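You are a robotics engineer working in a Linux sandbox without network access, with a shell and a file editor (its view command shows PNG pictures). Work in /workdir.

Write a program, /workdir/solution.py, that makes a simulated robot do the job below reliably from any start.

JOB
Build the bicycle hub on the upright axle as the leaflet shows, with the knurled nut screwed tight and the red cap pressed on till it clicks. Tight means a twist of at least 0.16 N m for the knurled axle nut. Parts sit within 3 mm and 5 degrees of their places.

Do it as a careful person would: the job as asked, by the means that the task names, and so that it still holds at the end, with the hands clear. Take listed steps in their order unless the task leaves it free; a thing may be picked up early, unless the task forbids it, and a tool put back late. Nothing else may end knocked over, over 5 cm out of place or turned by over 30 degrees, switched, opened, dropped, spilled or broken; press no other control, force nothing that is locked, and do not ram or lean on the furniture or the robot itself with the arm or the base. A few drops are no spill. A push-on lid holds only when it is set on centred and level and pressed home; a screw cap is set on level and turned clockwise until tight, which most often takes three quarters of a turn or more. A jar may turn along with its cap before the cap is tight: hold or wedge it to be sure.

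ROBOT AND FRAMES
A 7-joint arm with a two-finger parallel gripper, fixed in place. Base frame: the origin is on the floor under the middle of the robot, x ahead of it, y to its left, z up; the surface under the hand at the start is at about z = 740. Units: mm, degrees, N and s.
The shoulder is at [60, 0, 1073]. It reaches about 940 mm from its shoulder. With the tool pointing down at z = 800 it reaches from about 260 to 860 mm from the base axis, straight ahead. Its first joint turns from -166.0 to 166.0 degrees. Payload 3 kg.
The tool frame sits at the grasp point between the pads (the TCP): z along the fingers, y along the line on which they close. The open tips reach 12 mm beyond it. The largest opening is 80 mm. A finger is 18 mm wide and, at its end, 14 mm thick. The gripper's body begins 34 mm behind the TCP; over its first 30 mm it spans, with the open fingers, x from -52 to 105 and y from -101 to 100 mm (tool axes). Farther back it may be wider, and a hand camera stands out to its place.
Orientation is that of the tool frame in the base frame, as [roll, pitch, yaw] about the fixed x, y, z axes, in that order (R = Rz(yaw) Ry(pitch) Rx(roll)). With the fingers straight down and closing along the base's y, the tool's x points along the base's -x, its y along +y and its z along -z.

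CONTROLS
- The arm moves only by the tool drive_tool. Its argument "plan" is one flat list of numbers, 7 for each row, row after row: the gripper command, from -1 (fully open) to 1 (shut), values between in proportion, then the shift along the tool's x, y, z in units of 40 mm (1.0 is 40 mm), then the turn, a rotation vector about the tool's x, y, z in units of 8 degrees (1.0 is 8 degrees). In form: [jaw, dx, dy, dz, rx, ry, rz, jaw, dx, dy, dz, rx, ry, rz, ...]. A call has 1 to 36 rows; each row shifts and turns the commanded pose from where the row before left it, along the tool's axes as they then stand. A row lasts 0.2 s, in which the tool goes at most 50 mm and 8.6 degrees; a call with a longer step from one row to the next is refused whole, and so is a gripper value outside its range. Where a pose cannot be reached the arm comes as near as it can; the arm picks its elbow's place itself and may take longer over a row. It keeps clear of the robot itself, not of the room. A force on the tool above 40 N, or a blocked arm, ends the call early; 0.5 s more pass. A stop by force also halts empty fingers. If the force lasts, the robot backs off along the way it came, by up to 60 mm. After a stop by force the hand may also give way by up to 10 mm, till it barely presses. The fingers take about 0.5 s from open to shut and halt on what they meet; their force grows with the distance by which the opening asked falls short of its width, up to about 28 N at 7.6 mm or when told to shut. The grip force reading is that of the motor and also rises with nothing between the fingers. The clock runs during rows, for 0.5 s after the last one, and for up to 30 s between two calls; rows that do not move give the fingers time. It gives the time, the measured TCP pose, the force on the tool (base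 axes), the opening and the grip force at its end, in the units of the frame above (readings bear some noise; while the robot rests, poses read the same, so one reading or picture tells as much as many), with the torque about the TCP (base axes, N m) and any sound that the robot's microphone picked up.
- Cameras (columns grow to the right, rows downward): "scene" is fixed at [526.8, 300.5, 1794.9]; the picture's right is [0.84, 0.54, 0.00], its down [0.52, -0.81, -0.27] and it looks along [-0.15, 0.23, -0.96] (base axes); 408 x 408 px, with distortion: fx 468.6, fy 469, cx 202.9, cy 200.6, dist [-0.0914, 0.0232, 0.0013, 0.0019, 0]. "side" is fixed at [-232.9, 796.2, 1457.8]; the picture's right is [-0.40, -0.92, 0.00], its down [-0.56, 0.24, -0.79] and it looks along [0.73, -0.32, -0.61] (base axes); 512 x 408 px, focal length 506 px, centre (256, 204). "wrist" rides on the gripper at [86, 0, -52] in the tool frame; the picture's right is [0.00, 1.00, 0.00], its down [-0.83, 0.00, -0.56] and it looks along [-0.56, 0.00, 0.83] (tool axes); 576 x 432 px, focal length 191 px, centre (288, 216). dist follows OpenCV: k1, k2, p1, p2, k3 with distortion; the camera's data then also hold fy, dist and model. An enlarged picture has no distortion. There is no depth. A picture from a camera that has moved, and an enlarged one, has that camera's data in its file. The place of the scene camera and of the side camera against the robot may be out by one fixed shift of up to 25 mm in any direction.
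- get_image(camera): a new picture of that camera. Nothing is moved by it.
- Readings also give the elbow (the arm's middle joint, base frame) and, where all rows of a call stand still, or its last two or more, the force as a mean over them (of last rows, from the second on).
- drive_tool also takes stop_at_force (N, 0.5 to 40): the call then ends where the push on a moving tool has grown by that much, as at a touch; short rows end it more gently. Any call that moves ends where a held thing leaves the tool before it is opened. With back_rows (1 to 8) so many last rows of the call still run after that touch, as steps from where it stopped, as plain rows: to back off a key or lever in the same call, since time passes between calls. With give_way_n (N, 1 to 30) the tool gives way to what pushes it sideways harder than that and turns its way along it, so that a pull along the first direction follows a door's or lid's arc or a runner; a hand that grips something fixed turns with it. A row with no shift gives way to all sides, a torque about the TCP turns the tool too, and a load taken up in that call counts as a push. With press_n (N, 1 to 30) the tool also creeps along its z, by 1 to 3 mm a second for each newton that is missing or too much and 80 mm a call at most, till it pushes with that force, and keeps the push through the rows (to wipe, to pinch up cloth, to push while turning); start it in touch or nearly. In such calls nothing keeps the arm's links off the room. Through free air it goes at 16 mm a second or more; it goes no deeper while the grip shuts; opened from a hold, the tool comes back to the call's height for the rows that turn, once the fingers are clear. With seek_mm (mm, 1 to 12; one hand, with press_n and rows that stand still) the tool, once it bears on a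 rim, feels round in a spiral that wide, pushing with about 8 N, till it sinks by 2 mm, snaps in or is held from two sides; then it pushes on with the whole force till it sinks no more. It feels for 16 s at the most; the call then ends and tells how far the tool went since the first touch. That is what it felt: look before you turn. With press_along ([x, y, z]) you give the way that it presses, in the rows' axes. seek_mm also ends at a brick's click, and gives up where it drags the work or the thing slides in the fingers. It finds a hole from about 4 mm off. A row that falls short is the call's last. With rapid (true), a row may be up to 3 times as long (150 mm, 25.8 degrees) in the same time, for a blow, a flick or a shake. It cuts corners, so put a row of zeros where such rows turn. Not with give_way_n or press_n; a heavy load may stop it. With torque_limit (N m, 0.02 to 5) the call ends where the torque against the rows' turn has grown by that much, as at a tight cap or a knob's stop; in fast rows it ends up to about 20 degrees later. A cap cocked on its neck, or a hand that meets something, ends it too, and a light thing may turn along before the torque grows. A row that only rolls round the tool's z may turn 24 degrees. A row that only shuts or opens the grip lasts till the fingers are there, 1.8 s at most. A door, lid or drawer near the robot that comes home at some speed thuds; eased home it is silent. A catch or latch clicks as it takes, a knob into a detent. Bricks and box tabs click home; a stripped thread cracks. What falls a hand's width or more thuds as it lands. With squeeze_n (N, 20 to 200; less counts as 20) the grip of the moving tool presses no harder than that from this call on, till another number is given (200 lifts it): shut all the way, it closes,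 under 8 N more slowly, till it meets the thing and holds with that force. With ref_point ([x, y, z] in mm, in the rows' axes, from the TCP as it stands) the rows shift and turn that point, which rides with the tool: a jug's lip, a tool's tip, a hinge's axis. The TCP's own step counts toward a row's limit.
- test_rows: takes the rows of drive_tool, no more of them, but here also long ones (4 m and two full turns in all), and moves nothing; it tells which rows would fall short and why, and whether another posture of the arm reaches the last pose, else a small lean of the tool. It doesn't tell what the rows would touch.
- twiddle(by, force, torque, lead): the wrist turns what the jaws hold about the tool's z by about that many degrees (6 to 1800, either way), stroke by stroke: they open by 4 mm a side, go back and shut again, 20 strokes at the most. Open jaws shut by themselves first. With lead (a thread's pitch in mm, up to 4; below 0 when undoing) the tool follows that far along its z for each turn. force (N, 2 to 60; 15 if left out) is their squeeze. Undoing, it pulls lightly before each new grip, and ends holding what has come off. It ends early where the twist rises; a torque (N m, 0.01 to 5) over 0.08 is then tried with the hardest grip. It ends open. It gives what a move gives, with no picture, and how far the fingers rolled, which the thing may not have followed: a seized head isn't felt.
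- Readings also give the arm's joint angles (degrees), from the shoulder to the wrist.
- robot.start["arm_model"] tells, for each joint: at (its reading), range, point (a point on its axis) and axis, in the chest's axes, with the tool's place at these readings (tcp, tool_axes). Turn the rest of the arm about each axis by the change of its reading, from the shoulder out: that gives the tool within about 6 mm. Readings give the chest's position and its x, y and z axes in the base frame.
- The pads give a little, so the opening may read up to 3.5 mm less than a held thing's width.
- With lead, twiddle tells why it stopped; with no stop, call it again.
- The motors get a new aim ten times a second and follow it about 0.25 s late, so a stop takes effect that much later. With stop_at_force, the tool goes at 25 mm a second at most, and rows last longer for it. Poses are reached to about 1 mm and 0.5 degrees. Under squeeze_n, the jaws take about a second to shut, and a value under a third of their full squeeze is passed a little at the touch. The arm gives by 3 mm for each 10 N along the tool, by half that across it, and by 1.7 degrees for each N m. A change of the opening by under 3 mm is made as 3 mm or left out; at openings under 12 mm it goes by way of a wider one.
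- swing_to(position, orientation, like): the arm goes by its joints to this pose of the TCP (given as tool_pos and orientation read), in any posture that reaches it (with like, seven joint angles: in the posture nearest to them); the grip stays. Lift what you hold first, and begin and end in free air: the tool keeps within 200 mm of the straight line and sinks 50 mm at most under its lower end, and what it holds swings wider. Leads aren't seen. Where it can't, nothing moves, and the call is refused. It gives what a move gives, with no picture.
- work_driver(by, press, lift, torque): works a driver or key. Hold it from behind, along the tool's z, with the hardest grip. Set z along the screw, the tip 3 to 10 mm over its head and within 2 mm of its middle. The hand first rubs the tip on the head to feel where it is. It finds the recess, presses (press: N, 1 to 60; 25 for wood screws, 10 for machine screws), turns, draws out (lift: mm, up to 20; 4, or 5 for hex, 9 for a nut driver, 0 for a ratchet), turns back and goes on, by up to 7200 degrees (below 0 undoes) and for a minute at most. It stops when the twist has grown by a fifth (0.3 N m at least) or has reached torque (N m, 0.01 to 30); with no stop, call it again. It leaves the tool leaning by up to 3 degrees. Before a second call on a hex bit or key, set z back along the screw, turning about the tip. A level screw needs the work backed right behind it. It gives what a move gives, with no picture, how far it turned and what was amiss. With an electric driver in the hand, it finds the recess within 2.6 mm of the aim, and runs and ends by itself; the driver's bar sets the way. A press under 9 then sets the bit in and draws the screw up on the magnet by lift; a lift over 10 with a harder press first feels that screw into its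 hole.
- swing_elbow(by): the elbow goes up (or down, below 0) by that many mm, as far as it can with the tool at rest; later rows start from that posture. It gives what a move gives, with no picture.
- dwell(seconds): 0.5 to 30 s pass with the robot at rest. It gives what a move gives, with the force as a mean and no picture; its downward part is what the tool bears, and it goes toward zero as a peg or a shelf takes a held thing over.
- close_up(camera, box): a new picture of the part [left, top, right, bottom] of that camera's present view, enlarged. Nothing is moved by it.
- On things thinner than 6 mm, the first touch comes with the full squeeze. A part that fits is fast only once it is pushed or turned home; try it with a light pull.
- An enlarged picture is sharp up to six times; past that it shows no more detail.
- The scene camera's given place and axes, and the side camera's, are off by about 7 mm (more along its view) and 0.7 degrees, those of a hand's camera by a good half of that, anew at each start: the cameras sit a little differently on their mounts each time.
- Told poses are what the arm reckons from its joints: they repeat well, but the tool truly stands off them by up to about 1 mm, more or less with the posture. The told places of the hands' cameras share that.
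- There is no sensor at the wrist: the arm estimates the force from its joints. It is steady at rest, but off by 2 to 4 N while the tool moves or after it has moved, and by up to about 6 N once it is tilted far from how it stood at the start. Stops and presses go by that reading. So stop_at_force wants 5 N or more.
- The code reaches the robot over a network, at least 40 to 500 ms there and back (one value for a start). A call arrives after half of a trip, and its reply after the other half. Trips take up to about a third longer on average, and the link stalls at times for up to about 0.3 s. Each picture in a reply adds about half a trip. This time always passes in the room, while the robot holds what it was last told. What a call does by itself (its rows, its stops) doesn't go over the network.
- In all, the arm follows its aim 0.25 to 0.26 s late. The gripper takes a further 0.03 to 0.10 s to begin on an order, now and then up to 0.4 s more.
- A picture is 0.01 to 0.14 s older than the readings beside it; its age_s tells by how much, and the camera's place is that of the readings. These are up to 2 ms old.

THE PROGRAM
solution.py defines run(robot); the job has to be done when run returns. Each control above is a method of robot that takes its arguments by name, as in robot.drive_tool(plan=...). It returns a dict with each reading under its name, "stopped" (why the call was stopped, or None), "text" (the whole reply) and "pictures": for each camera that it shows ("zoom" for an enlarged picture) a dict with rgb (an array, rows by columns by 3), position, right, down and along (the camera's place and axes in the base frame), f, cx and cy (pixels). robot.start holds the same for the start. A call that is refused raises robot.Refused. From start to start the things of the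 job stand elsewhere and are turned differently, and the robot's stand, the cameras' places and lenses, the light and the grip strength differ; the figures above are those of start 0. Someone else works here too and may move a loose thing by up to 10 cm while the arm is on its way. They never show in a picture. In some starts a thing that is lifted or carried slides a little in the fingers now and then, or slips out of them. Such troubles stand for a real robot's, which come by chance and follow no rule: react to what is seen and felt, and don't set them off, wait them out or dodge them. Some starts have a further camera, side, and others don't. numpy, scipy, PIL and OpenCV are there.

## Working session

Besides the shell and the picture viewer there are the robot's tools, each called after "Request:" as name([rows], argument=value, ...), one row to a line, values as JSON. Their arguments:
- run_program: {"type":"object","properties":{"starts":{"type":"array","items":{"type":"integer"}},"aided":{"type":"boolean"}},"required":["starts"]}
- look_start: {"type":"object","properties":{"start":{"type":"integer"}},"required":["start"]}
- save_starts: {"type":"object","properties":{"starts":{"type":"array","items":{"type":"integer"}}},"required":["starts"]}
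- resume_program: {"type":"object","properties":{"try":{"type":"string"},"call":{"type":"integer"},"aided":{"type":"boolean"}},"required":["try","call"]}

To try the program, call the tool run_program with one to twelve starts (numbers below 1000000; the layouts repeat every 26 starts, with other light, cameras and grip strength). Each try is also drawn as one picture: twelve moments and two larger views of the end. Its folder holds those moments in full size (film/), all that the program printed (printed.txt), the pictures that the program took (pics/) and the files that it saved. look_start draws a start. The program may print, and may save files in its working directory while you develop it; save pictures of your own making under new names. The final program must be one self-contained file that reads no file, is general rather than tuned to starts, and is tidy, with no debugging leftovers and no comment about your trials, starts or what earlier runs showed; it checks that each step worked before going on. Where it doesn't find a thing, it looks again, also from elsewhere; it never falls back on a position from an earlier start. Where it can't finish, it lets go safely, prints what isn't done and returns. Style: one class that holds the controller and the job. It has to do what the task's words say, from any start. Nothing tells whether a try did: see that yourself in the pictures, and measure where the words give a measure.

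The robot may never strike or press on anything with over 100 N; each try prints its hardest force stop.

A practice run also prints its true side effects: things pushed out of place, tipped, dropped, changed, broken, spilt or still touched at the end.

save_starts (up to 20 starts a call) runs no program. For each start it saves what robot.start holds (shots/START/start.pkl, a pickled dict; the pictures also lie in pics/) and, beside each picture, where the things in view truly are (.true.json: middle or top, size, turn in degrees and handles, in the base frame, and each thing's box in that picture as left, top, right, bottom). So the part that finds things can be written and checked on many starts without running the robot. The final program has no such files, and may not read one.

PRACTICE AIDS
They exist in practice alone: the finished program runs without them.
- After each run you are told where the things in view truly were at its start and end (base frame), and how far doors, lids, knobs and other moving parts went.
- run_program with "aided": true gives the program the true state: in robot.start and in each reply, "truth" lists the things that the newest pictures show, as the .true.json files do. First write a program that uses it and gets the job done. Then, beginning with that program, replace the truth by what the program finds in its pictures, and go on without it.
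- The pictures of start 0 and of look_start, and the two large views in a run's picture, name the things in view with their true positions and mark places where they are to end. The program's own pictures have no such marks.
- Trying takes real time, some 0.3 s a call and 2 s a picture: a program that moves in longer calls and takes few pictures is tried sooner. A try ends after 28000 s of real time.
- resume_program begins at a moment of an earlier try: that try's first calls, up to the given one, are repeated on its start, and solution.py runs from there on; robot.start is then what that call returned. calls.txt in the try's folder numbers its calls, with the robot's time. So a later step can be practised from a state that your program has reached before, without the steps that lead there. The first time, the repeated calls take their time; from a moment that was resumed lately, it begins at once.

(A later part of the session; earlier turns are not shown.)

View /workdir/dev/m_side0.png

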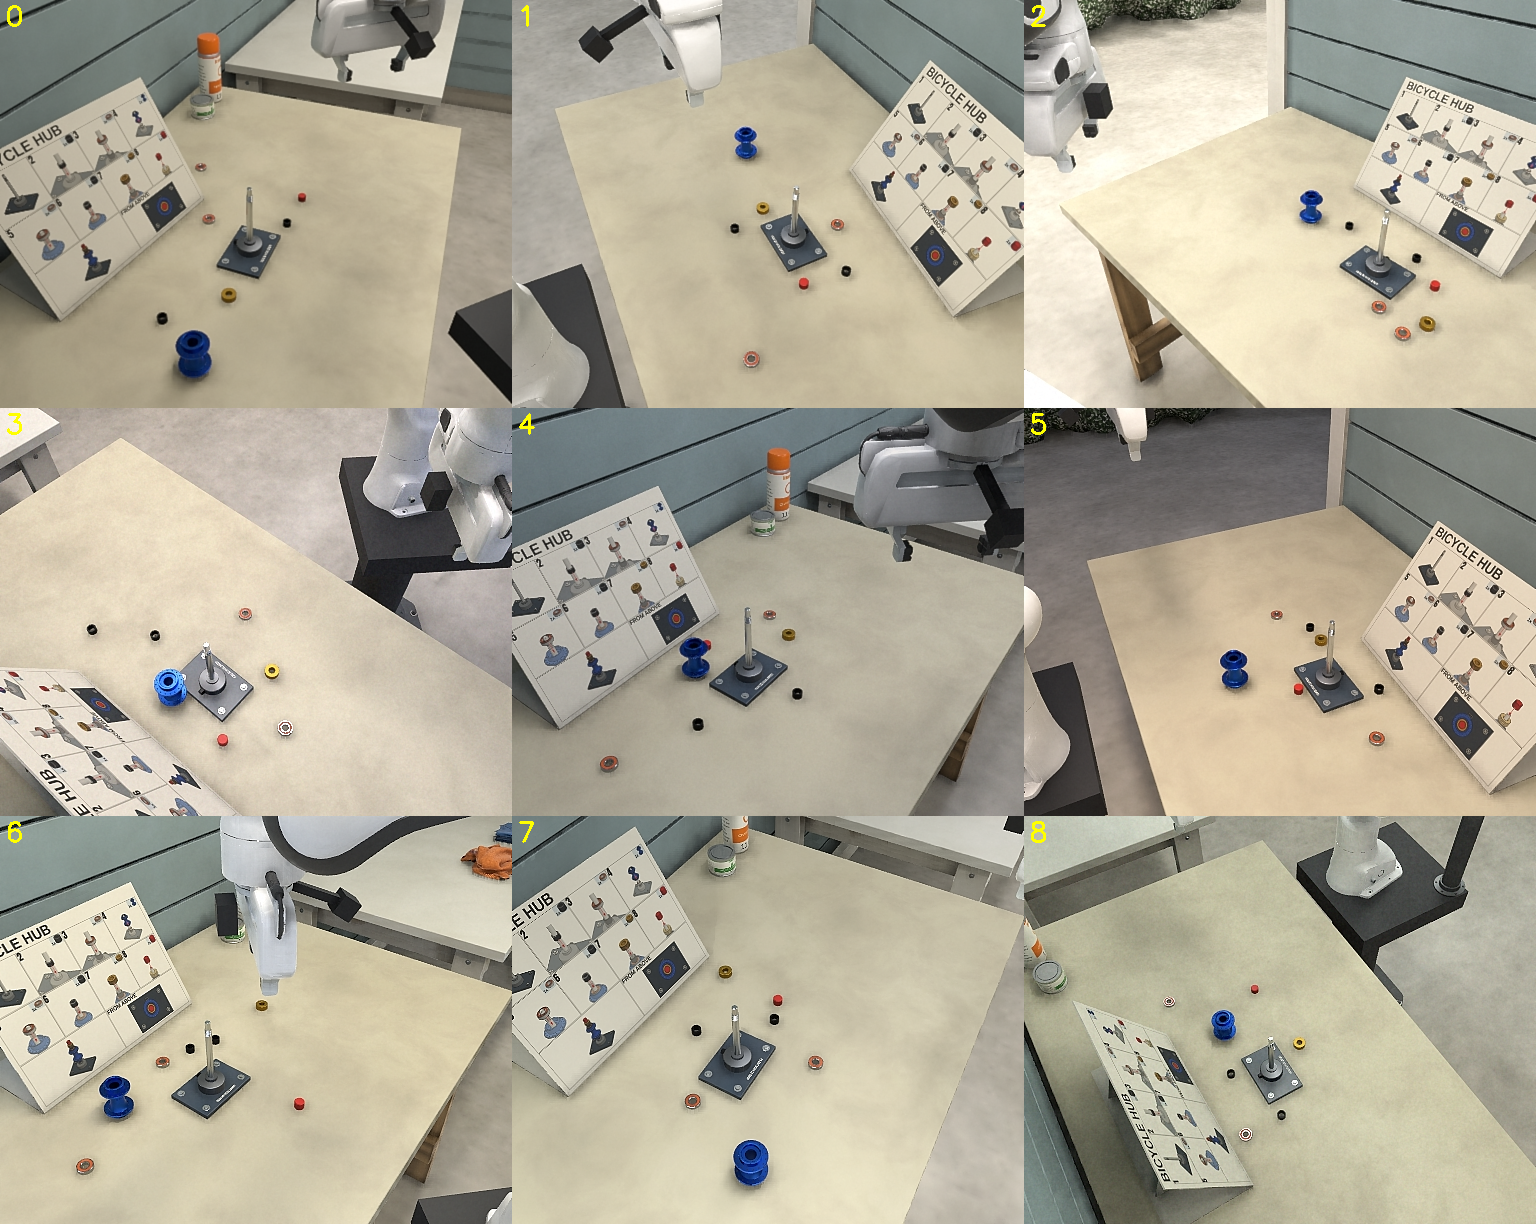

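View /workdir/dev/m_scene0.png

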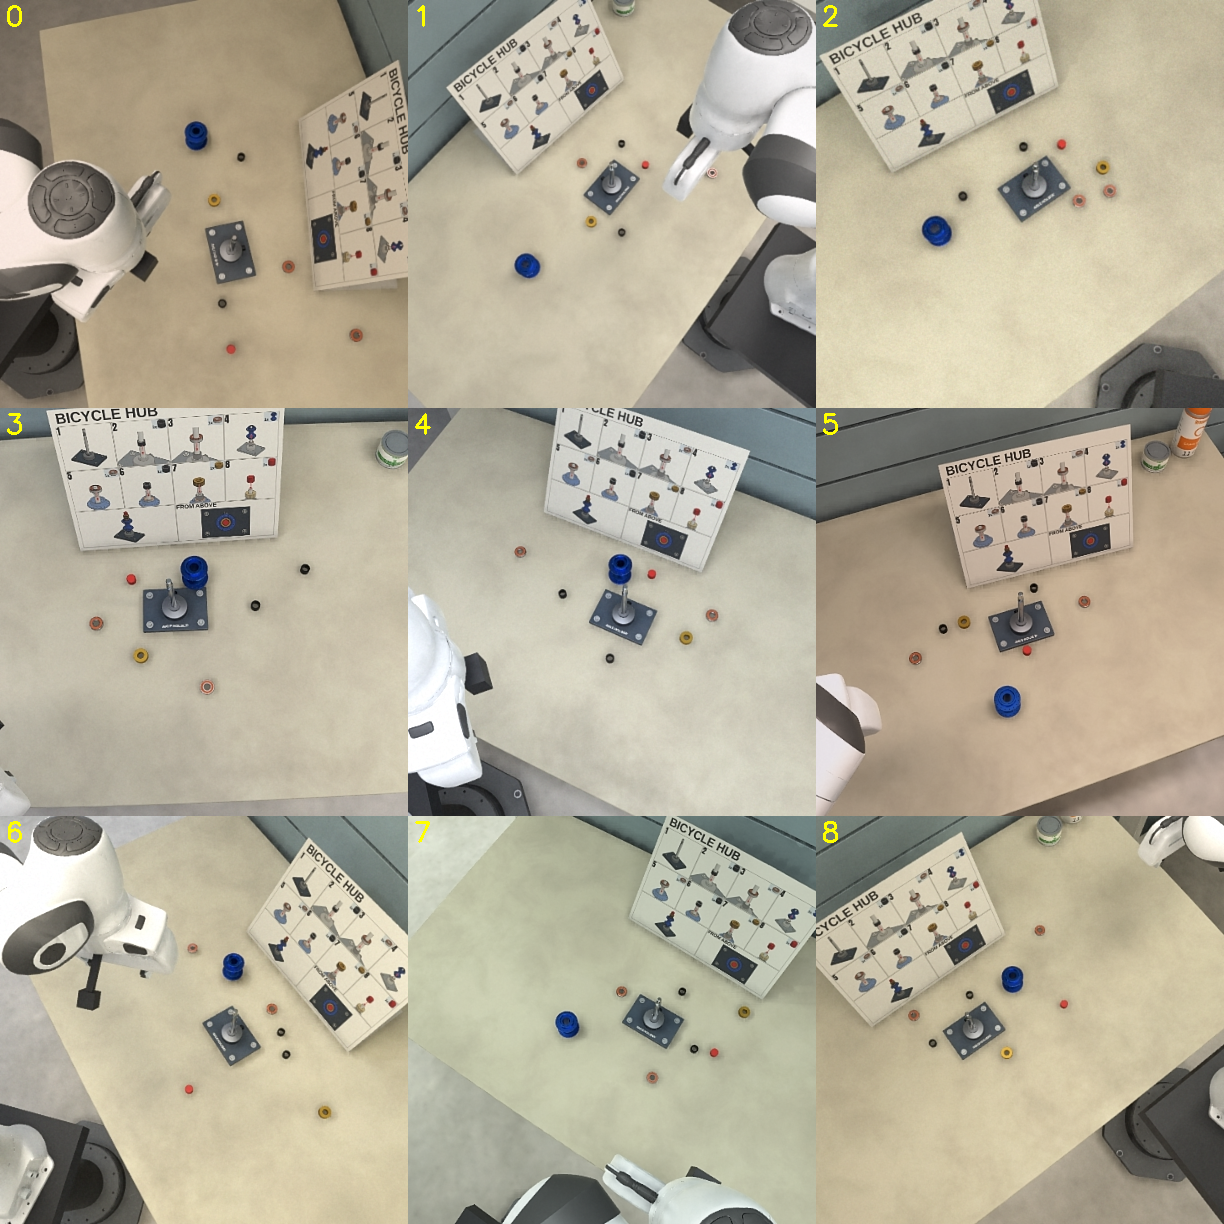

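View /workdir/dev/m_wrist0.png

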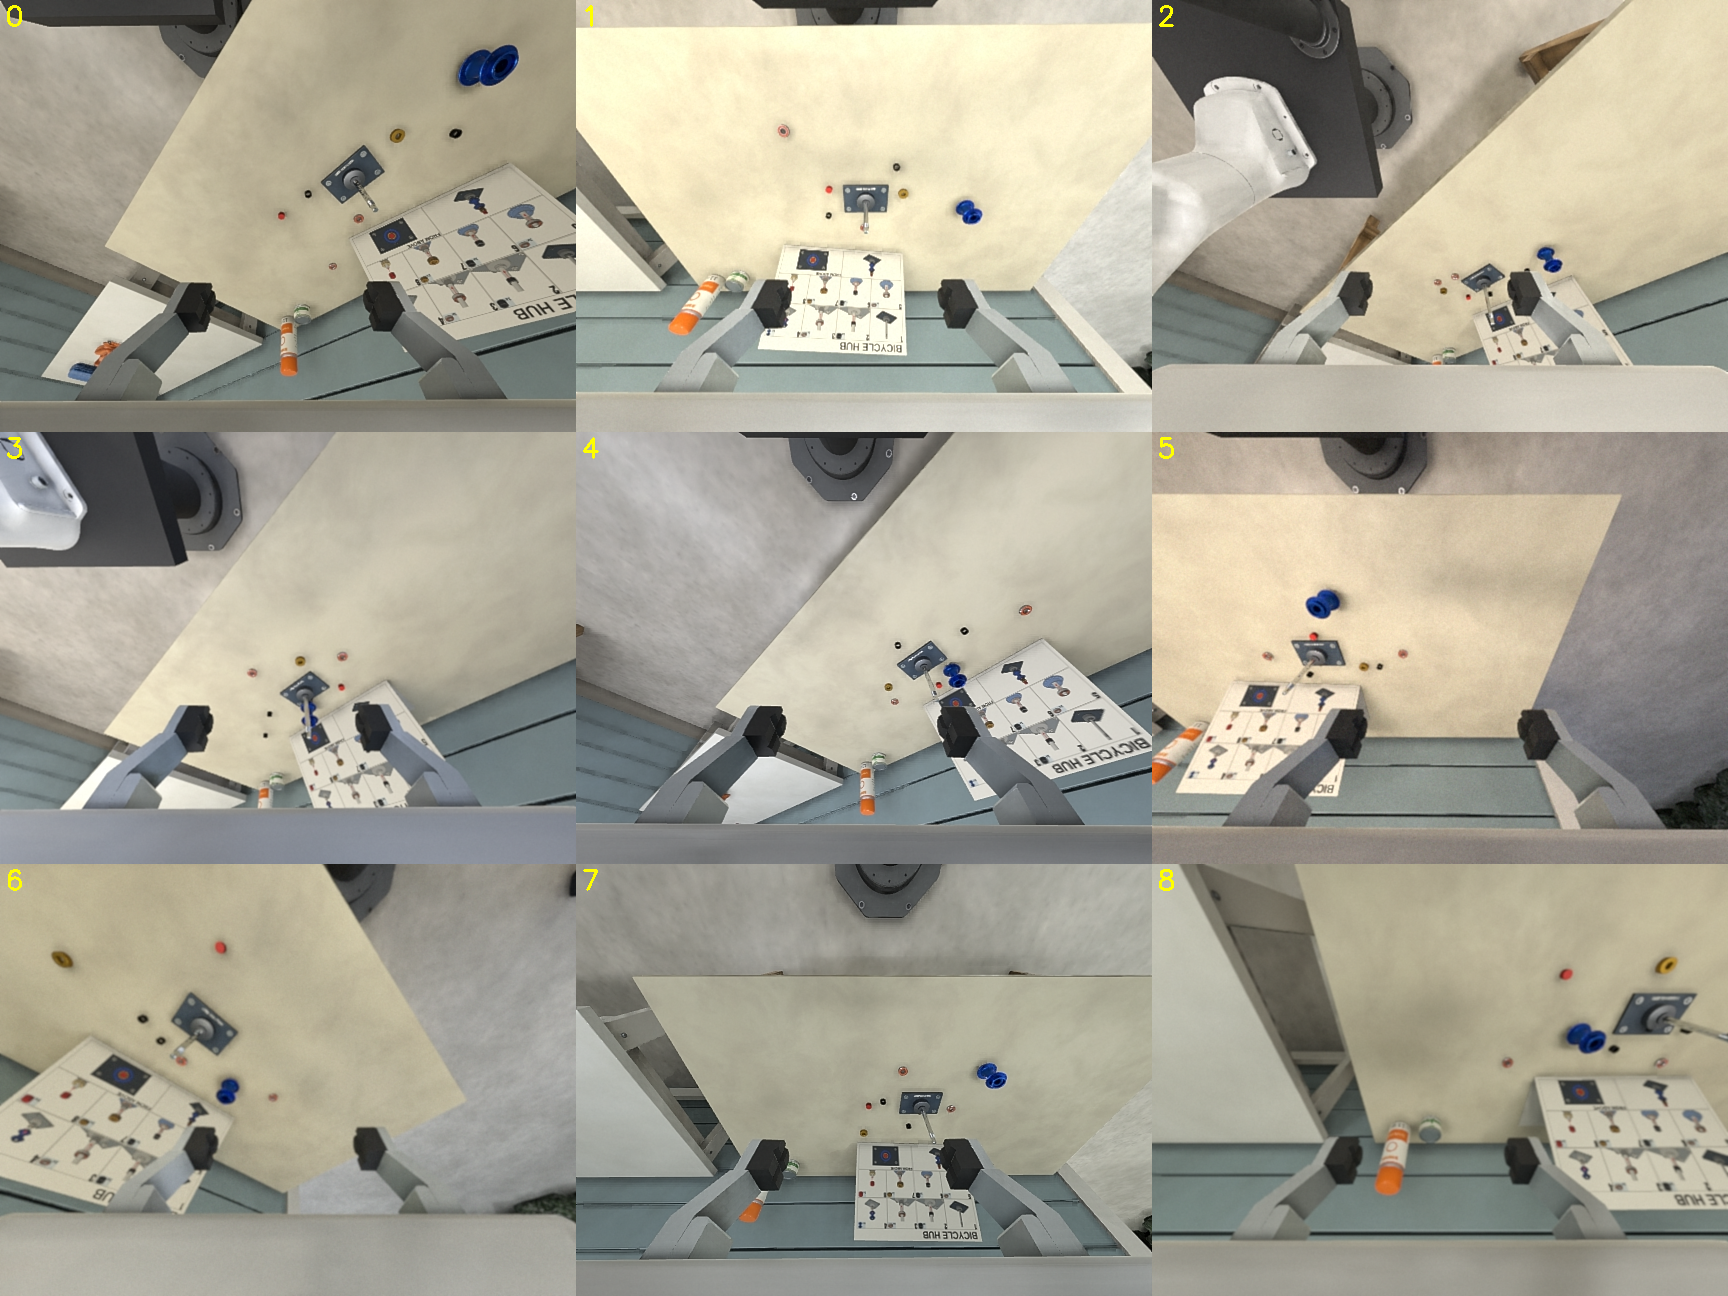

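```bash
cd /workdir; cat > dev/cams.py <<'E'
import pickle, json, numpy as np
from scipy.spatial.transform import Rotation as Ro
np.set_printoptions(precision=3,suppress=True)
for i in range(26):
    s=pickle.load(open(f'shots/{i}/start.pkl','rb'))
    R=Ro.from_euler('xyz',s['orientation'],degrees=True).as_matrix()
    w=s['pictures']['wrist']
    print(i,R.T@(w['position']-s['tool_pos']),R.T@w['right'],R.T@w['along'],[k for k in w if k not in('rgb','position','right','down','along')], s['pictures']['scene']['position'], s['pictures']['scene'].get('dist'), s['pictures']['side'].get('dist'))
E
python3 dev/cams.py
cat > solution.py <<'E'
import numpy as np, cv2
def run(robot):
    print(robot.start['truth'] if 'truth' in robot.start else None)
    for cam,box in [('scene',[50,0,290,150]),('scene',[50,20,170,100]),('scene',[165,10,285,90]),('scene',[55,55,175,145]),('scene',[165,50,285,140]),('scene',[130,150,230,240])]:
        r=robot.close_up(camera=cam,box=box)
        print({k:v for k,v in r.items() if k!='pictures'})
        print({k:{a:(b if a!='rgb' else b.shape) for a,b in v.items()} for k,v in r['pictures'].items()})
    r=robot.drive_tool(plan=[-1,0,0,0,0,0,0])
    print({k:v for k,v in r.items() if k!='pictures'})
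    print({k:{a:(b if a!='rgb' else b.shape) for a,b in v.items()} for k,v in r['pictures'].items()})
    r=robot.test_rows(plan=[-1,-15,0,0,0,0,0])
    print(r)
    print([x for x in dir(robot) if not x.startswith('_')])
E
```

```text
0 [ 86.7    -0.239 -51.8  ] [ 0.     1.    -0.001] [-0.563  0.     0.827] ['f', 'cx', 'cy', 'age_s'] [ 526.8  300.5 1794.9] [-0.091  0.023  0.001  0.002  0.   ] None
1 [ 86.7     0.049 -51.6  ] [-0.     1.    -0.001] [-0.563  0.001  0.827] ['f', 'cx', 'cy', 'age_s'] [ 349.5  360.7 1762.1] [-0.091  0.023  0.001  0.002  0.   ] None
2 [ 86.6  -0.4 -51.6] [0.001 1.    0.001] [-0.562 -0.     0.827] ['f', 'cx', 'cy', 'age_s'] [ 204.3  507.7 1769.4] [-0.091  0.023  0.001  0.002  0.   ] None
3 [ 86.69   -0.051 -51.249] [0.001 1.    0.001] [-0.562 -0.     0.827] ['f', 'cx', 'cy', 'age_s'] [ 356.2  216.7 1706.5] [-0.091  0.023  0.001  0.002  0.   ] None
4 [ 86.89   -0.049 -51.548] [-0.001  1.     0.   ] [-0.561 -0.001  0.828] ['f', 'cx', 'cy', 'age_s'] [ 523.3  -51.9 1699.9] [-0.091  0.023  0.001  0.002  0.   ] None
5 [ 86.8   0.  -51.4] [ 0.001  1.    -0.001] [-0.563  0.001  0.827] ['f', 'cx', 'cy', 'age_s'] [ 181.5   87.  1780.2] [-0.091  0.023  0.001  0.002  0.   ] None
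6 [ 86.4  -0.  -51.1] [ 0.  1. -0.] [-0.562  0.     0.827] ['f', 'cx', 'cy', 'age_s'] [ 102.6 -446.7 1730.9] [-0.091  0.023  0.001  0.002  0.   ] None
7 [ 86.791   0.039 -51.849] [0.002 1.    0.002] [-0.563 -0.     0.827] ['f', 'cx', 'cy', 'age_s'] [ 477.5    0.3 1739.1] [-0.091  0.023  0.001  0.002  0.   ] None
8 [ 86.8    -0.051 -51.4  ] [-0.     1.    -0.001] [-0.563  0.001  0.826] ['f', 'cx', 'cy', 'age_s'] [ 320.5  488.  1779.2] [-0.091  0.023  0.001  0.002  0.   ] None
9 [ 86.7    -0.251 -51.4  ] [0.001 1.    0.   ] [-0.563  0.001  0.827] ['f', 'cx', 'cy', 'age_s'] [ 613.2  170.2 1794.5] [-0.091  0.023  0.001  0.002  0.   ] None
10 [ 86.7   0.  -51.6] [-0.     1.     0.001] [-0.564 -0.001  0.826] ['f', 'cx', 'cy', 'age_s'] [ 297.6  270.8 1730.3] [-0.091  0.023  0.001  0.002  0.   ] None
11 [ 86.8     0.341 -51.499] [-0.  1. -0.] [-0.562  0.     0.827] ['f', 'cx', 'cy', 'age_s'] [ 318.3  338.2 1743.2] [-0.091  0.023  0.001  0.002  0.   ] None
12 [ 86.7   0.1 -51.2] [ 0.  1. -0.] [-0.563  0.     0.827] ['f', 'cx', 'cy', 'age_s'] [ 118.8  592.8 1764.8] [-0.091  0.023  0.001  0.002  0.   ] None
13 [ 86.7   0.  -51.5] [ 0.001  1.    -0.002] [-0.563  0.002  0.827] ['f', 'cx', 'cy', 'age_s'] [ 371.4   17.9 1807.6] [-0.091  0.023  0.001  0.002  0.   ] None
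14 [ 86.6   0.1 -51.3] [0.    1.    0.001] [-0.561 -0.     0.828] ['f', 'cx', 'cy', 'age_s'] [ 347.8  188.5 1744.5] [-0.091  0.023  0.001  0.002  0.   ] None
15 [ 86.7   0.  -51.5] [-0.002  1.    -0.002] [-0.561  0.     0.828] ['f', 'cx', 'cy', 'age_s'] [ 525.9 -486.  1733. ] [-0.091  0.023  0.001  0.002  0.   ] None
16 [ 86.8    -0.062 -51.4  ] [0.002 1.    0.001] [-0.562 -0.     0.827] ['f', 'cx', 'cy', 'age_s'] [ 415.5  -46.5 1784.4] [-0.091  0.023  0.001  0.002  0.   ] None
17 [ 86.6   0.  -51.2] [ 0.  1. -0.] [-0.562  0.     0.827] ['f', 'cx', 'cy', 'age_s'] [ 561.   435.1 1733.6] [-0.091  0.023  0.001  0.002  0.   ] None
18 [ 86.7   0.2 -51.6] [-0.     1.    -0.001] [-0.562  0.001  0.827] ['f', 'cx', 'cy', 'age_s'] [ 360.6  -13.8 1733.3] [-0.091  0.023  0.001  0.002  0.   ] None
19 [ 86.8   0.1 -51.3] [ 0.002  1.    -0.   ] [-0.563  0.001  0.827] ['f', 'cx', 'cy', 'age_s'] [ 396.8 -109.4 1764.4] [-0.091  0.023  0.001  0.002  0.   ] None
20 [ 86.7   0.  -51.4] [-0.001  1.     0.001] [-0.561 -0.002  0.828] ['f', 'cx', 'cy', 'age_s'] [ 107.   293.5 1742.1] [-0.091  0.023  0.001  0.002  0.   ] None
21 [ 86.89   -0.1   -51.448] [-0.     1.    -0.002] [-0.563  0.001  0.827] ['f', 'cx', 'cy', 'age_s'] [ 268.7  401.8 1726.8] [-0.091  0.023  0.001  0.002  0.   ] None
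22 [ 86.81    0.    -51.452] [0.001 1.    0.001] [-0.562  0.     0.827] ['f', 'cx', 'cy', 'age_s'] [ 416.8   77.1 1755.9] [-0.091  0.023  0.001  0.002  0.   ] None
23 [ 86.6   0.  -51.3] [-0.001  1.    -0.   ] [-0.563 -0.001  0.826] ['f', 'cx', 'cy', 'age_s'] [ 559.6  432.  1769.1] [-0.091  0.023  0.001  0.002  0.   ] None
24 [ 86.7     0.251 -51.2  ] [-0.  1. -0.] [-0.562  0.     0.827] ['f', 'cx', 'cy', 'age_s'] [ 293.9  559.3 1763.1] [-0.091  0.023  0.001  0.002  0.   ] None
25 [ 86.8  -0.1 -51.3] [-0.     1.     0.001] [-0.562 -0.001  0.827] ['f', 'cx', 'cy', 'age_s'] [ 613.    92.3 1743.9] [-0.091  0.023  0.001  0.002  0.   ] None
```

Request:
run_program(starts=[3], aided=true)

```text
start 3: the program ran to its end; ended at 3 s after 8 calls; force stops 0; side effects: none; picture: runs/003_start3/film.png
truly, at the start (base frame, mm): axle spacer middle [638.0, 381.0, 746.0], turned -177.0 degrees; sealed bearing middle [395.0, 593.0, 744.0], turned 162.0 degrees; hub shell middle [600.0, 511.0, 776.0], turned 143.0 degrees; sealed bearing middle [451.0, 342.0, 744.0], turned -15.0 degrees; axle spacer middle [767.0, 357.0, 746.0], turned -41.0 degrees; knurled axle nut middle [408.0, 479.0, 746.0], turned 97.0 degrees; axle end cap middle [509.0, 607.0, 747.0], turned 71.0 degrees
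truly, at the end (base frame, mm): axle spacer middle [638.0, 381.0, 746.0], turned -177.0 degrees; sealed bearing middle [395.0, 593.0, 744.0], turned 162.0 degrees; hub shell middle [600.0, 511.0, 776.0], turned 143.0 degrees; sealed bearing middle [451.0, 342.0, 744.0], turned -15.0 degrees; axle spacer middle [767.0, 357.0, 746.0], turned -41.0 degrees; knurled axle nut middle [408.0, 479.0, 746.0], turned 97.0 degrees; axle end cap middle [509.0, 607.0, 747.0], turned 71.0 degrees
he tool's z of": [50.0, -320.0], 'chest position': [-0.0, -0.2, 1072.8], 'chest axes': [[1.0, 0.0, 0.0], [0.0, 1.0, 0.0], [0.0, 0.0, 1.0]], 'truth': [{'name': 'axle spacer', 'centre': [638.0, 381.0, 746.0], 'size': [18.0, 18.0, 13.0], 'yaw': -177.0, 'tilt': 0, 'foot_top_z': [740.0, 753.0]}, {'name': 'sealed bearing', 'centre': [395.0, 593.0, 744.0], 'size': [27.0, 27.0, 8.0], 'yaw': 162.0, 'tilt': 0, 'foot_top_z': [740.0, 748.0]}, {'name': 'hub shell', 'centre': [600.0, 511.0, 776.0], 'size': [52.0, 52.0, 72.0], 'yaw': 143.0, 'tilt': 0, 'foot_top_z': [740.0, 812.0]}, {'name': 'sealed bearing', 'centre': [451.0, 342.0, 744.0], 'size': [27.0, 27.0, 8.0], 'yaw': -15.0, 'tilt': 0, 'foot_top_z': [740.0, 748.0]}, {'name': 'axle spacer', 'centre': [767.0, 357.0, 746.0], 'size': [18.0, 18.0, 13.0], 'yaw': -41.0, 'tilt': 0, 'foot_top_z': [740.0, 753.0]}, {'name': 'knurled axle nut', 'centre': [408.0, 479.0, 746.0], 'size': [27.0, 27.0, 12.0], 'yaw': 97.0, 'tilt': 0, 'foot_top_z': [740.0, 752.0]}, {'name': 'axle end cap', 'centre': [509.0, 607.0, 747.0], 'size': [19.0, 19.0, 15.0], 'yaw': 71.0, 'tilt': 0, 'foot_top_z': [740.0, 755.0]}]}
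{}
{'stopped': None, 'text': 'would fall short: row 1 (row 1: the arm is stretched; short by 82.0 mm and 0.0 degrees; no clear posture reaches the last pose from here)', 'would fall short': 'row 1 (row 1: the arm is stretched; short by 82.0 mm and 0.0 degrees; no clear posture reaches the last pose from here)', 'truth': [{'name': 'axle spacer', 'centre': [638.0, 381.0, 746.0], 'size': [18.0, 18.0, 13.0], 'yaw': -177.0, 'tilt': 0, 'foot_top_z': [740.0, 753.0]}, {'name': 'sealed bearing', 'centre': [395.0, 593.0, 744.0], 'size': [27.0, 27.0, 8.0], 'yaw': 162.0, 'tilt': 0, 'foot_top_z': [740.0, 748.0]}, {'name': 'hub shell', 'centre': [600.0, 511.0, 776.0], 'size': [52.0, 52.0, 72.0], 'yaw': 143.0, 'tilt': 0, 'foot_top_z': [740.0, 812.0]}, {'name': 'sealed bearing', 'centre': [451.0, 342.0, 744.0], 'size': [27.0, 27.0, 8.0], 'yaw': -15.0, 'tilt': 0, 'foot_top_z': [740.0, 748.0]}, {'name': 'axle spacer', 'centre': [767.0, 357.0, 746.0], 'size': [18.0, 18.0, 13.0], 'yaw': -41.0, 'tilt': 0, 'foot_top_z': [740.0, 753.0]}, {'name': 'knurled axle nut', 'centre': [408.0, 479.0, 746.0], 'size': [27.0, 27.0, 12.0], 'yaw': 97.0, 'tilt': 0, 'foot_top_z': [740.0, 752.0]}, {'name': 'axle end cap', 'centre': [509.0, 607.0, 747.0], 'size': [19.0, 19.0, 15.0], 'yaw': 71.0, 'tilt': 0, 'foot_top_z': [740.0, 755.0]}], 'pictures': {}}
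['Refused', 'start']
```

```bash
cd /workdir; ls -R runs/003_start3; cut -c1-900 runs/003_start3/printed.txt | sed -n '2,3p;14,16p'; cat runs/003_start3/calls.txt; python3 - <<'E'
import cv2,glob,numpy as np
f=sorted(glob.glob('/workdir/runs/003_start3/pics/*zoom*.png'))
print(f,[cv2.imread(x).shape for x in f])
E
```

```text
runs/003_start3:
calls.txt
film
film.png
pics
printed.txt
solution.py

runs/003_start3/film:
00_0s.png
01_0s.png
02_0s.png
03_0s.png
04_0s.png
05_0s.png
06_3s.png
07_3s.png
08_3s.png
09_3s.png
10_3s.png
11_3s.png

runs/003_start3/pics:
000_scene.json
000_scene.png
000_side.json
000_side.png
000_wrist.json
000_wrist.png
001_zoom.json
001_zoom.png
002_zoom.json
002_zoom.png
003_zoom.json
003_zoom.png
004_zoom.json
004_zoom.png
005_zoom.json
005_zoom.png
006_zoom.json
006_zoom.png
{'stopped': None, 'text': '1.66 times; it has an f, cx and cy of its own', '1.66 times; it has an f, cx and cy of its own': '', 'truth': [{'name': 'axle spacer', 'centre': [638.0, 381.0, 746.0], 'size': [18.0, 18.0, 13.0], 'yaw': -177.0, 'tilt': 0, 'foot_top_z': [740.0, 753.0]}, {'name': 'sealed bearing', 'centre': [395.0, 593.0, 744.0], 'size': [27.0, 27.0, 8.0], 'yaw': 162.0, 'tilt': 0, 'foot_top_z': [740.0, 748.0]}, {'name': 'hub shell', 'centre': [600.0, 511.0, 776.0], 'size': [52.0, 52.0, 72.0], 'yaw': 143.0, 'tilt': 0, 'foot_top_z': [740.0, 812.0]}, {'name': 'sealed bearing', 'centre': [451.0, 342.0, 744.0], 'size': [27.0, 27.0, 8.0], 'yaw': -15.0, 'tilt': 0, 'foot_top_z': [740.0, 748.0]}, {'name': 'axle spacer', 'centre': [767.0, 357.0, 746.0], 'size': [18.0, 18.0, 13.0], 'yaw': -41.0, 'tilt': 0, 'foot_top_z': [740.0, 753.0]}, {'name': 'knurled axle nut', 'centre': [408.0, 479.0, 
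{'zoom': {'position': array([ 356.2,  216.7, 1706.5]), 'right': array([ 0.6872, -0.7265,  0.    ]), 'down': array([-0.688 , -0.6507, -0.3213]), 'along': array([ 0.2334,  0.2208, -0.947 ]), 'f': 823.3, 'cx': 261.0, 'cy': 356.5, 'age_s': 0.081, 'rgb': (408, 408, 3)}}
{'stopped': None, 'text': "time: 2.5\ntool_pos: [169.7, 442.5, 1104.1]\norientation: [-180.0, -0.1, 179.9]\ncontact_force: [0.0, 0.1, 0.0]\nmean force: [-0.07, 0.07, 0.0]\nmoment: [-0.01, -0.01, -0.01]\nwidth: 80.2\ngrasp_force: 0.0\njoint angles: [75.2, -17.2, 0.7, 132.3, 0.4, 64.9, 75.8]\nelbow: [54.9, -14.0, 1398.9]\njoints allow a turn about the tool's z of: [50.0, -320.0]\nchest position: [-0.0, -0.2, 1072.8]\nchest axes: [[1.0, 0.0, 0.0], [0.0, 1.0, 0.0], [0.0, 0.0, 1.0]]", 'time': 2.5, 'tool_pos': [169.7, 442.5, 1104.1], 'orientation': [-180.0, -0.1, 179.9], 'contact_force': [0.0, 0.1, 0.0], 'mean force': [-0.07, 0.07, 0.0], 'moment': [-0.01, -0.01, -0.01], 'width': 80.2, 'grasp_force': 0.0, 'joint angles': [75.2, -17.2, 0.7, 132.3, 0.4, 64.9, 75.8], 'elbow': [54.9, -14.0, 1398.9], "joints allow a turn about the tool's z of": [50.0, -320.0], 'chest position': [-0.0, -0.2, 1072.8],
{}
{'stopped': None, 'text': 'would fall short: row 1 (row 1: the arm is stretched; short by 82.0 mm and 0.0 degrees; no clear posture reaches the last pose from here)', 'would fall short': 'row 1 (row 1: the arm is stretched; short by 82.0 mm and 0.0 degrees; no clear posture reaches the last pose from here)', 'truth': [{'name': 'axle spacer', 'centre': [638.0, 381.0, 746.0], 'size': [18.0, 18.0, 13.0], 'yaw': -177.0, 'tilt': 0, 'foot_top_z': [740.0, 753.0]}, {'name': 'sealed bearing', 'centre': [395.0, 593.0, 744.0], 'size': [27.0, 27.0, 8.0], 'yaw': 162.0, 'tilt': 0, 'foot_top_z': [740.0, 748.0]}, {'name': 'hub shell', 'centre':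 [600.0, 511.0, 776.0], 'size': [52.0, 52.0, 72.0], 'yaw': 143.0, 'tilt': 0, 'foot_top_z': [740.0, 812.0]}, {'name': 'sealed bearing', 'centre': [451.0, 342.0, 744.0], 'size': [27.0, 27.0, 8.0], 'yaw': -15.0, 'tilt': 0, 'foot_top_z': [740.0, 748.0]}, {'name': 'axl
1 0.1 s close_up
2 0.4 s close_up
3 0.7 s close_up
4 0.9 s close_up
5 1.2 s close_up
6 1.5 s close_up
7 2.5 s drive_tool
8 2.7 s test_rows
['/workdir/runs/003_start3/pics/001_zoom.png', '/workdir/runs/003_start3/pics/002_zoom.png', '/workdir/runs/003_start3/pics/003_zoom.png', '/workdir/runs/003_start3/pics/004_zoom.png', '/workdir/runs/003_start3/pics/005_zoom.png', '/workdir/runs/003_start3/pics/006_zoom.png'] [(408, 408, 3), (408, 408, 3), (408, 408, 3), (408, 408, 3), (408, 408, 3), (408, 408, 3)]
```

View /workdir/runs/003_start3/film.png

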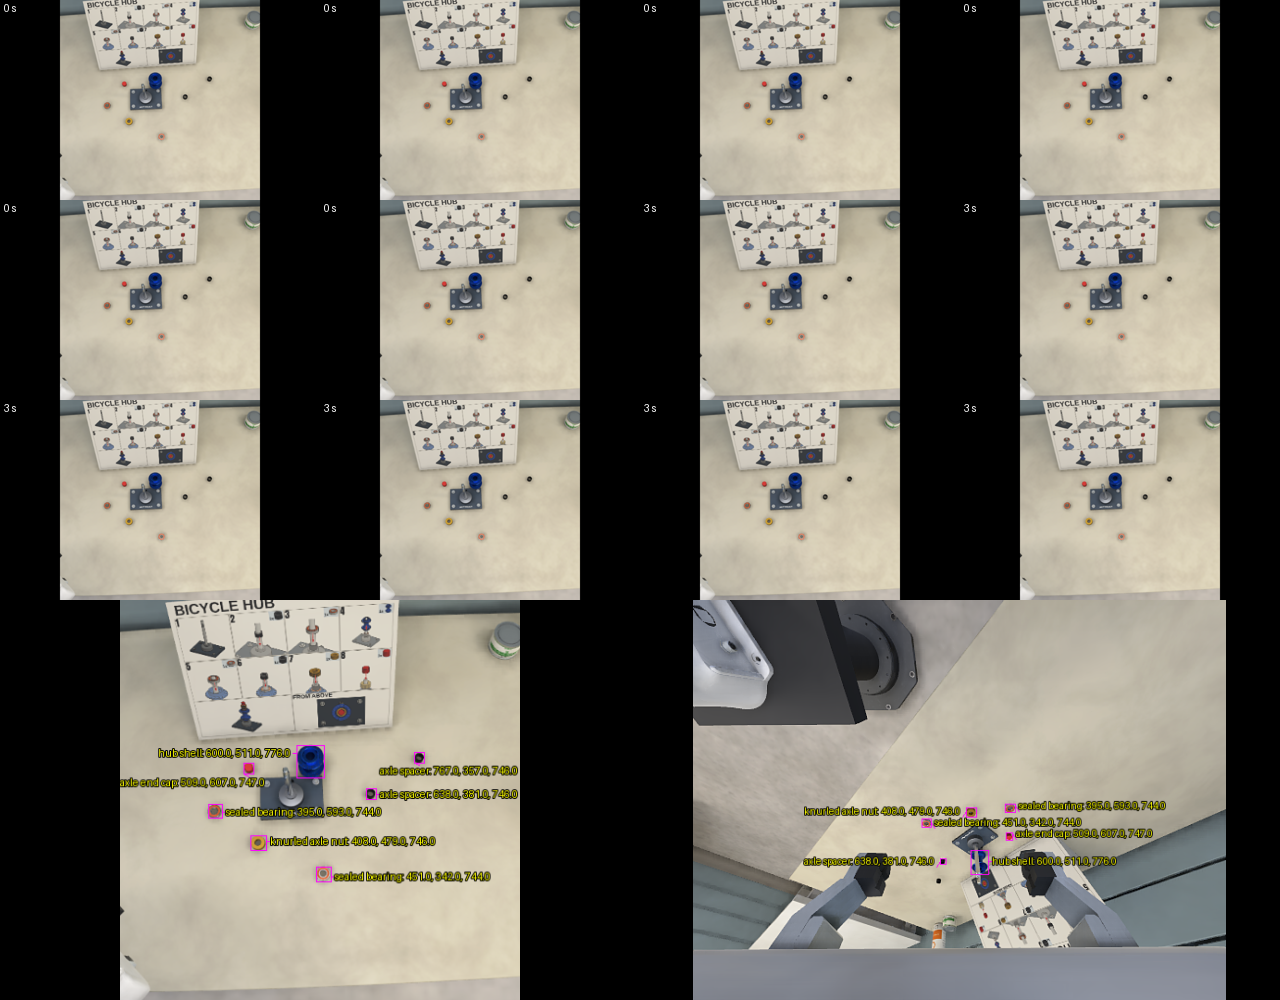

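```bash
cd /workdir; cat > dev/mont.py <<'E'
import cv2,sys,numpy as np,os
def mont(files,out,cols=3,scale=1.0,label=True):
    ims=[cv2.imread(f) if isinstance(f,str) else f for f in files]
    ims=[cv2.resize(i,None,fx=scale,fy=scale,interpolation=cv2.INTER_CUBIC if scale>1 else cv2.INTER_AREA) for i in ims]
    h=max(i.shape[0] for i in ims); w=max(i.shape[1] for i in ims)
    rows=(len(ims)+cols-1)//cols
    M=np.zeros((rows*h,cols*w,3),np.uint8)
    for k,i in enumerate(ims):
        i=i.copy()
        if label and isinstance(files[k],str): cv2.putText(i,os.path.basename(files[k])[:-4],(3,14),0,0.5,(255,0,255),1)
        M[k//cols*h:k//cols*h+i.shape[0],k%cols*w:k%cols*w+i.shape[1]]=i
    cv2.imwrite(out,M)
if __name__=='__main__':
    mont(sys.argv[4:],sys.argv[1],int(sys.argv[2]),float(sys.argv[3]))
E
python3 dev/mont.py dev/a.png 3 1.3 runs/003_start3/pics/00[1-6]_zoom.png
```

```text
(no output)
```

View /workdir/dev/a.png

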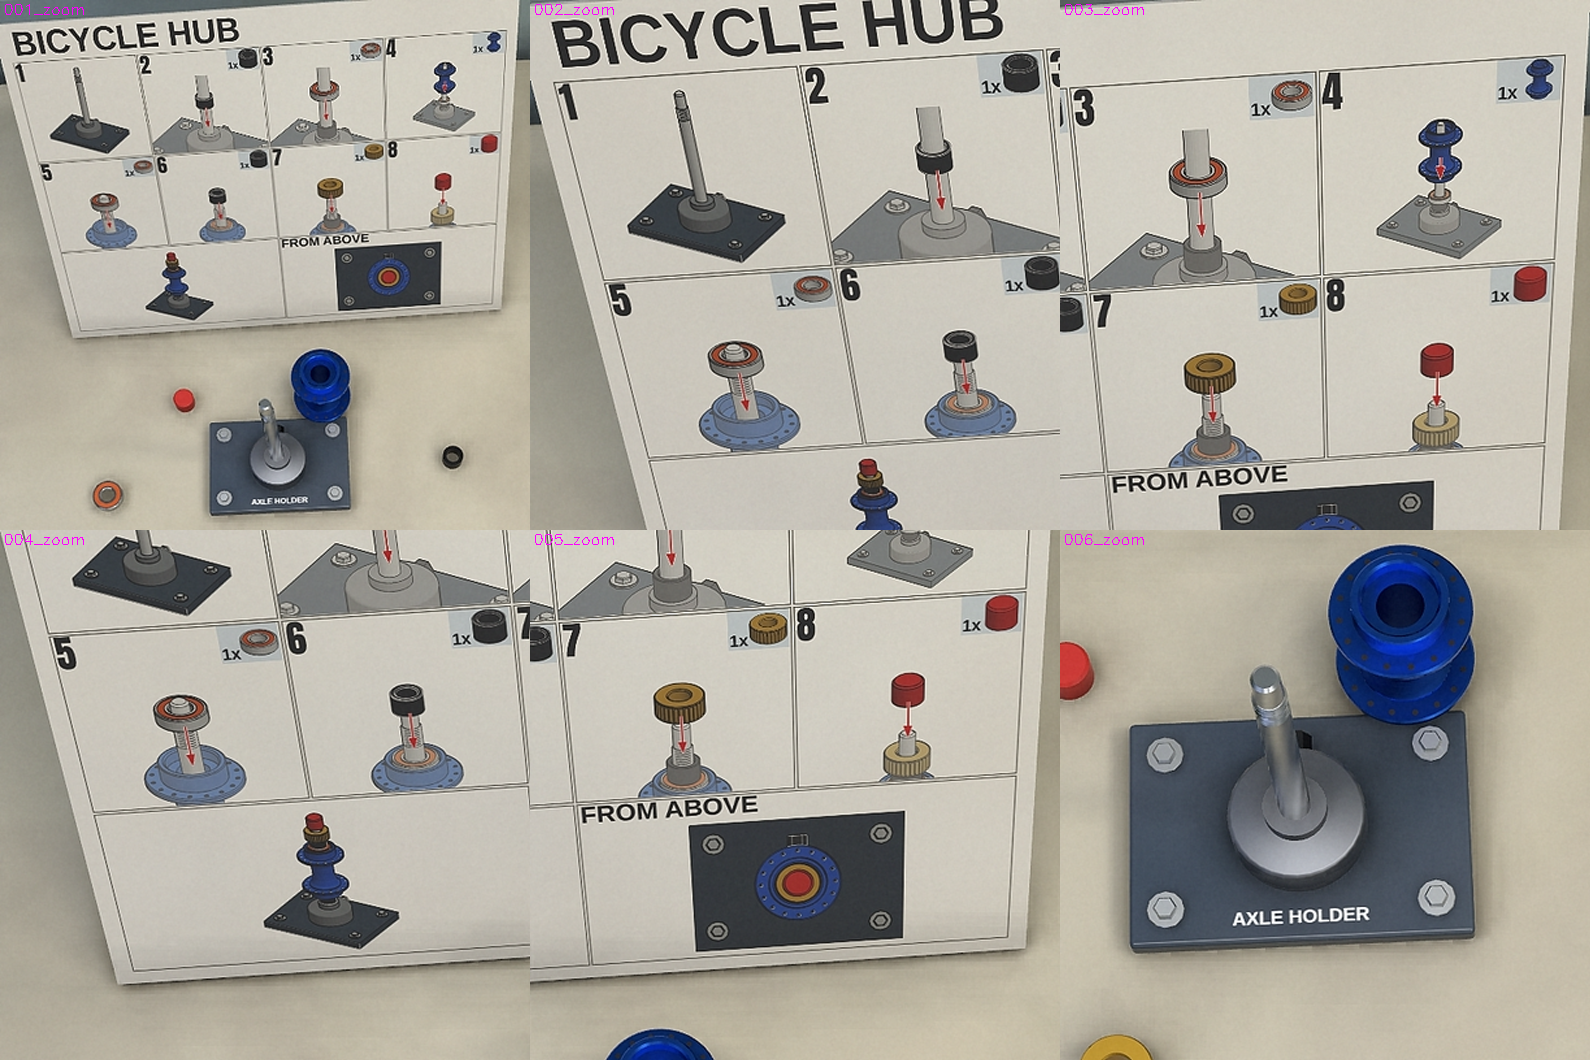

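```bash
cd /workdir; cat > dev/lib.py <<'E'
import numpy as np, cv2, pickle
from scipy.spatial.transform import Rotation as Ro
np.set_printoptions(precision=2,suppress=True,linewidth=200)
def down(yaw,lean=0.0):
    """camera side (tool x) points toward heading yaw+180; lean tips the fingers toward heading yaw"""
    return (Ro.from_euler('z',yaw,degrees=True)*Ro.from_euler('y',180-lean,degrees=True)).as_matrix()
class Bot:
    def __init__(s,robot):
        s.r=robot; s.take(robot.start); s.jaw=-1; s.log=[]
    def take(s,r):
        if 'tool_pos' in r:
            s.last=r; s.p=np.array(r['tool_pos']); s.R=Ro.from_euler('xyz',r['orientation'],degrees=True).as_matrix()
        return r
    def show(s,tag=''):
        r=s.last
        print(tag,r['time'],r['tool_pos'],r['orientation'],'F',r['contact_force'],r.get('mean force'),'M',r['moment'],'w',r['width'],r['grasp_force'],'q',r['joint angles'],r['stopped'],[l for l in r['text'].split('\n') if l.split(':')[0] not in ('time','tool_pos','orientation','contact_force','mean force','moment','width','grasp_force','joint angles','elbow','chest position','chest axes',"joints allow a turn about the tool's z of")])
    def rows(s,p,R,step=40,turn=8,p0=None,R0=None):
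        p0=s.p if p0 is None else p0; R0=s.R if R0 is None else R0
        p=np.array(p,float); rv=Ro.from_matrix(R0.T@R).as_rotvec()
        n=max(1,int(np.ceil(max(np.linalg.norm(p-p0)/step,np.degrees(np.linalg.norm(rv))/turn))))
        out=[]
        for i in range(n):
            Ri=R0@Ro.from_rotvec(rv*i/n).as_matrix()
            out.append([s.jaw,*(Ri.T@(p-p0)/n/40),*(np.degrees(rv)/n/8)])
        return out
    def drive(s,rows,**k):
        for i in range(0,len(rows),36):
            r=s.take(s.r.drive_tool(plan=[float(x) for row in rows[i:i+36] for x in row],**k))
            if r['stopped']: break
        return r
    def move(s,p,R=None,step=40,turn=8,hold=0,**k):
        return s.drive(s.rows(p,s.R if R is None else R,step,turn)+[[s.jaw,0,0,0,0,0,0]]*hold,**k)
    def grip(s,w,n=3,**k):
        s.jaw=1-w/40
        return s.drive([[s.jaw,0,0,0,0,0,0]]*n,**k)
    def pic(s,cam='wrist',tag=''):
        r=s.r.get_image(camera=cam); P=r['pictures'][cam]; s.keep(P,r,tag); return P
    def keep(s,P,r,tag):
        s.log.append(dict(P,tag=tag,p=s.p,R=s.R,w=s.last['width'],truth=r.get('truth'),q=s.last['joint angles']))
    def zoom(s,box,cam='wrist',tag=''):
        r=s.r.close_up(camera=cam,box=[float(b) for b in box]); P=r['pictures']['zoom']; s.keep(P,r,tag); return P
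    def zoomat(s,X,half=48,tag=''):
        c=s.p+s.R@[86.7,0,-51.5]; d=s.R.T@(np.array(X)-c)
        z=d@[-.5625,0,.8268]; u=288+191*d[1]/z; v=216+191*(d@[-.8268,0,-.5625])/z
        u=np.clip(u,half,576-half); v=np.clip(v,half*.75,432-half*.75)
        return s.zoom([u-half,v-half*.75,u+half,v+half*.75],tag=tag)
    def save(s): pickle.dump(s.log,open('log.pkl','wb'))
def proj(P,X):
    d=np.asarray(X,float)-P['position']; z=d@P['along']
    return np.stack([P['cx']+P['f']*(d@P['right'])/z,P['cy']+P['f']*(d@P['down'])/z],-1)
def ray(P,u,v):
    d=P['along']+(u-P['cx'])/P['f']*P['right']+(v-P['cy'])/P['f']*P['down']; return d/np.linalg.norm(d)
def onz(P,u,v,z):
    d=ray(P,u,v); return P['position']+d*(z-P['position'][2])/d[2]
E
python3 - <<'E'
import sys,pickle; sys.path.insert(0,'/workdir/dev')
from lib import *
s=pickle.load(open('/workdir/shots/1/start.pkl','rb'))
print(onz(s['pictures']['wrist'],866-576,198,748))
print(down(0),down(0,30))
E
cat dev/lib.py > solution.py; cat >> solution.py <<'E'
def run(robot):
    b=Bot(robot); A=np.array([565,78,0.])
    T=robot.start['truth']
    b.move([A[0]-60,A[1],1000],down(0)); b.show('a')
    b.move([A[0]-60,A[1],1000],down(0)); b.show('a2')
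    b.drive([[-1,0,0,0,0,0,0]]*2); b.show('a3')
    b.pic(); b.zoomat(A+[0,0,800],90)
    b.move([A[0]-20,A[1],940],down(0),hold=2); b.show('b')
    b.pic(); b.zoomat(A+[0,0,890]); b.zoomat(A+[0,0,760],60)
    b.zoom([150,260,246,332]); b.zoom([330,260,426,332])
    for w in (40,20,0):
        b.grip(w); b.show('grip'); b.zoom([228,245,348,335])
    b.grip(80)
    b.zoom([130,20,250,116],'side')
    b.pic('side'); b.pic('scene')
    for t in T:
        c=np.array(t['centre'])
        if t['name']=='sealed bearing' and c[0]>600: continue
        b.move([b.p[0],b.p[1],980]); b.move([c[0],c[1],980],down(0)); 
        d=c[:2]-A[:2]
        z=930 if np.hypot(*d)<150 else c[2]+70
        b.move([c[0],c[1],z],down(0),hold=2); b.show(t['name']); b.zoomat(c,48,t['name'])
    b.move([b.p[0],b.p[1],980])
    b.save()
E
```

```text
[569.88  82.89 748.  ]
[[-1.  0.  0.]
 [ 0.  1.  0.]
 [-0.  0. -1.]] [[-0.87  0.    0.5 ]
 [ 0.    1.    0.  ]
 [-0.5   0.   -0.87]]
```

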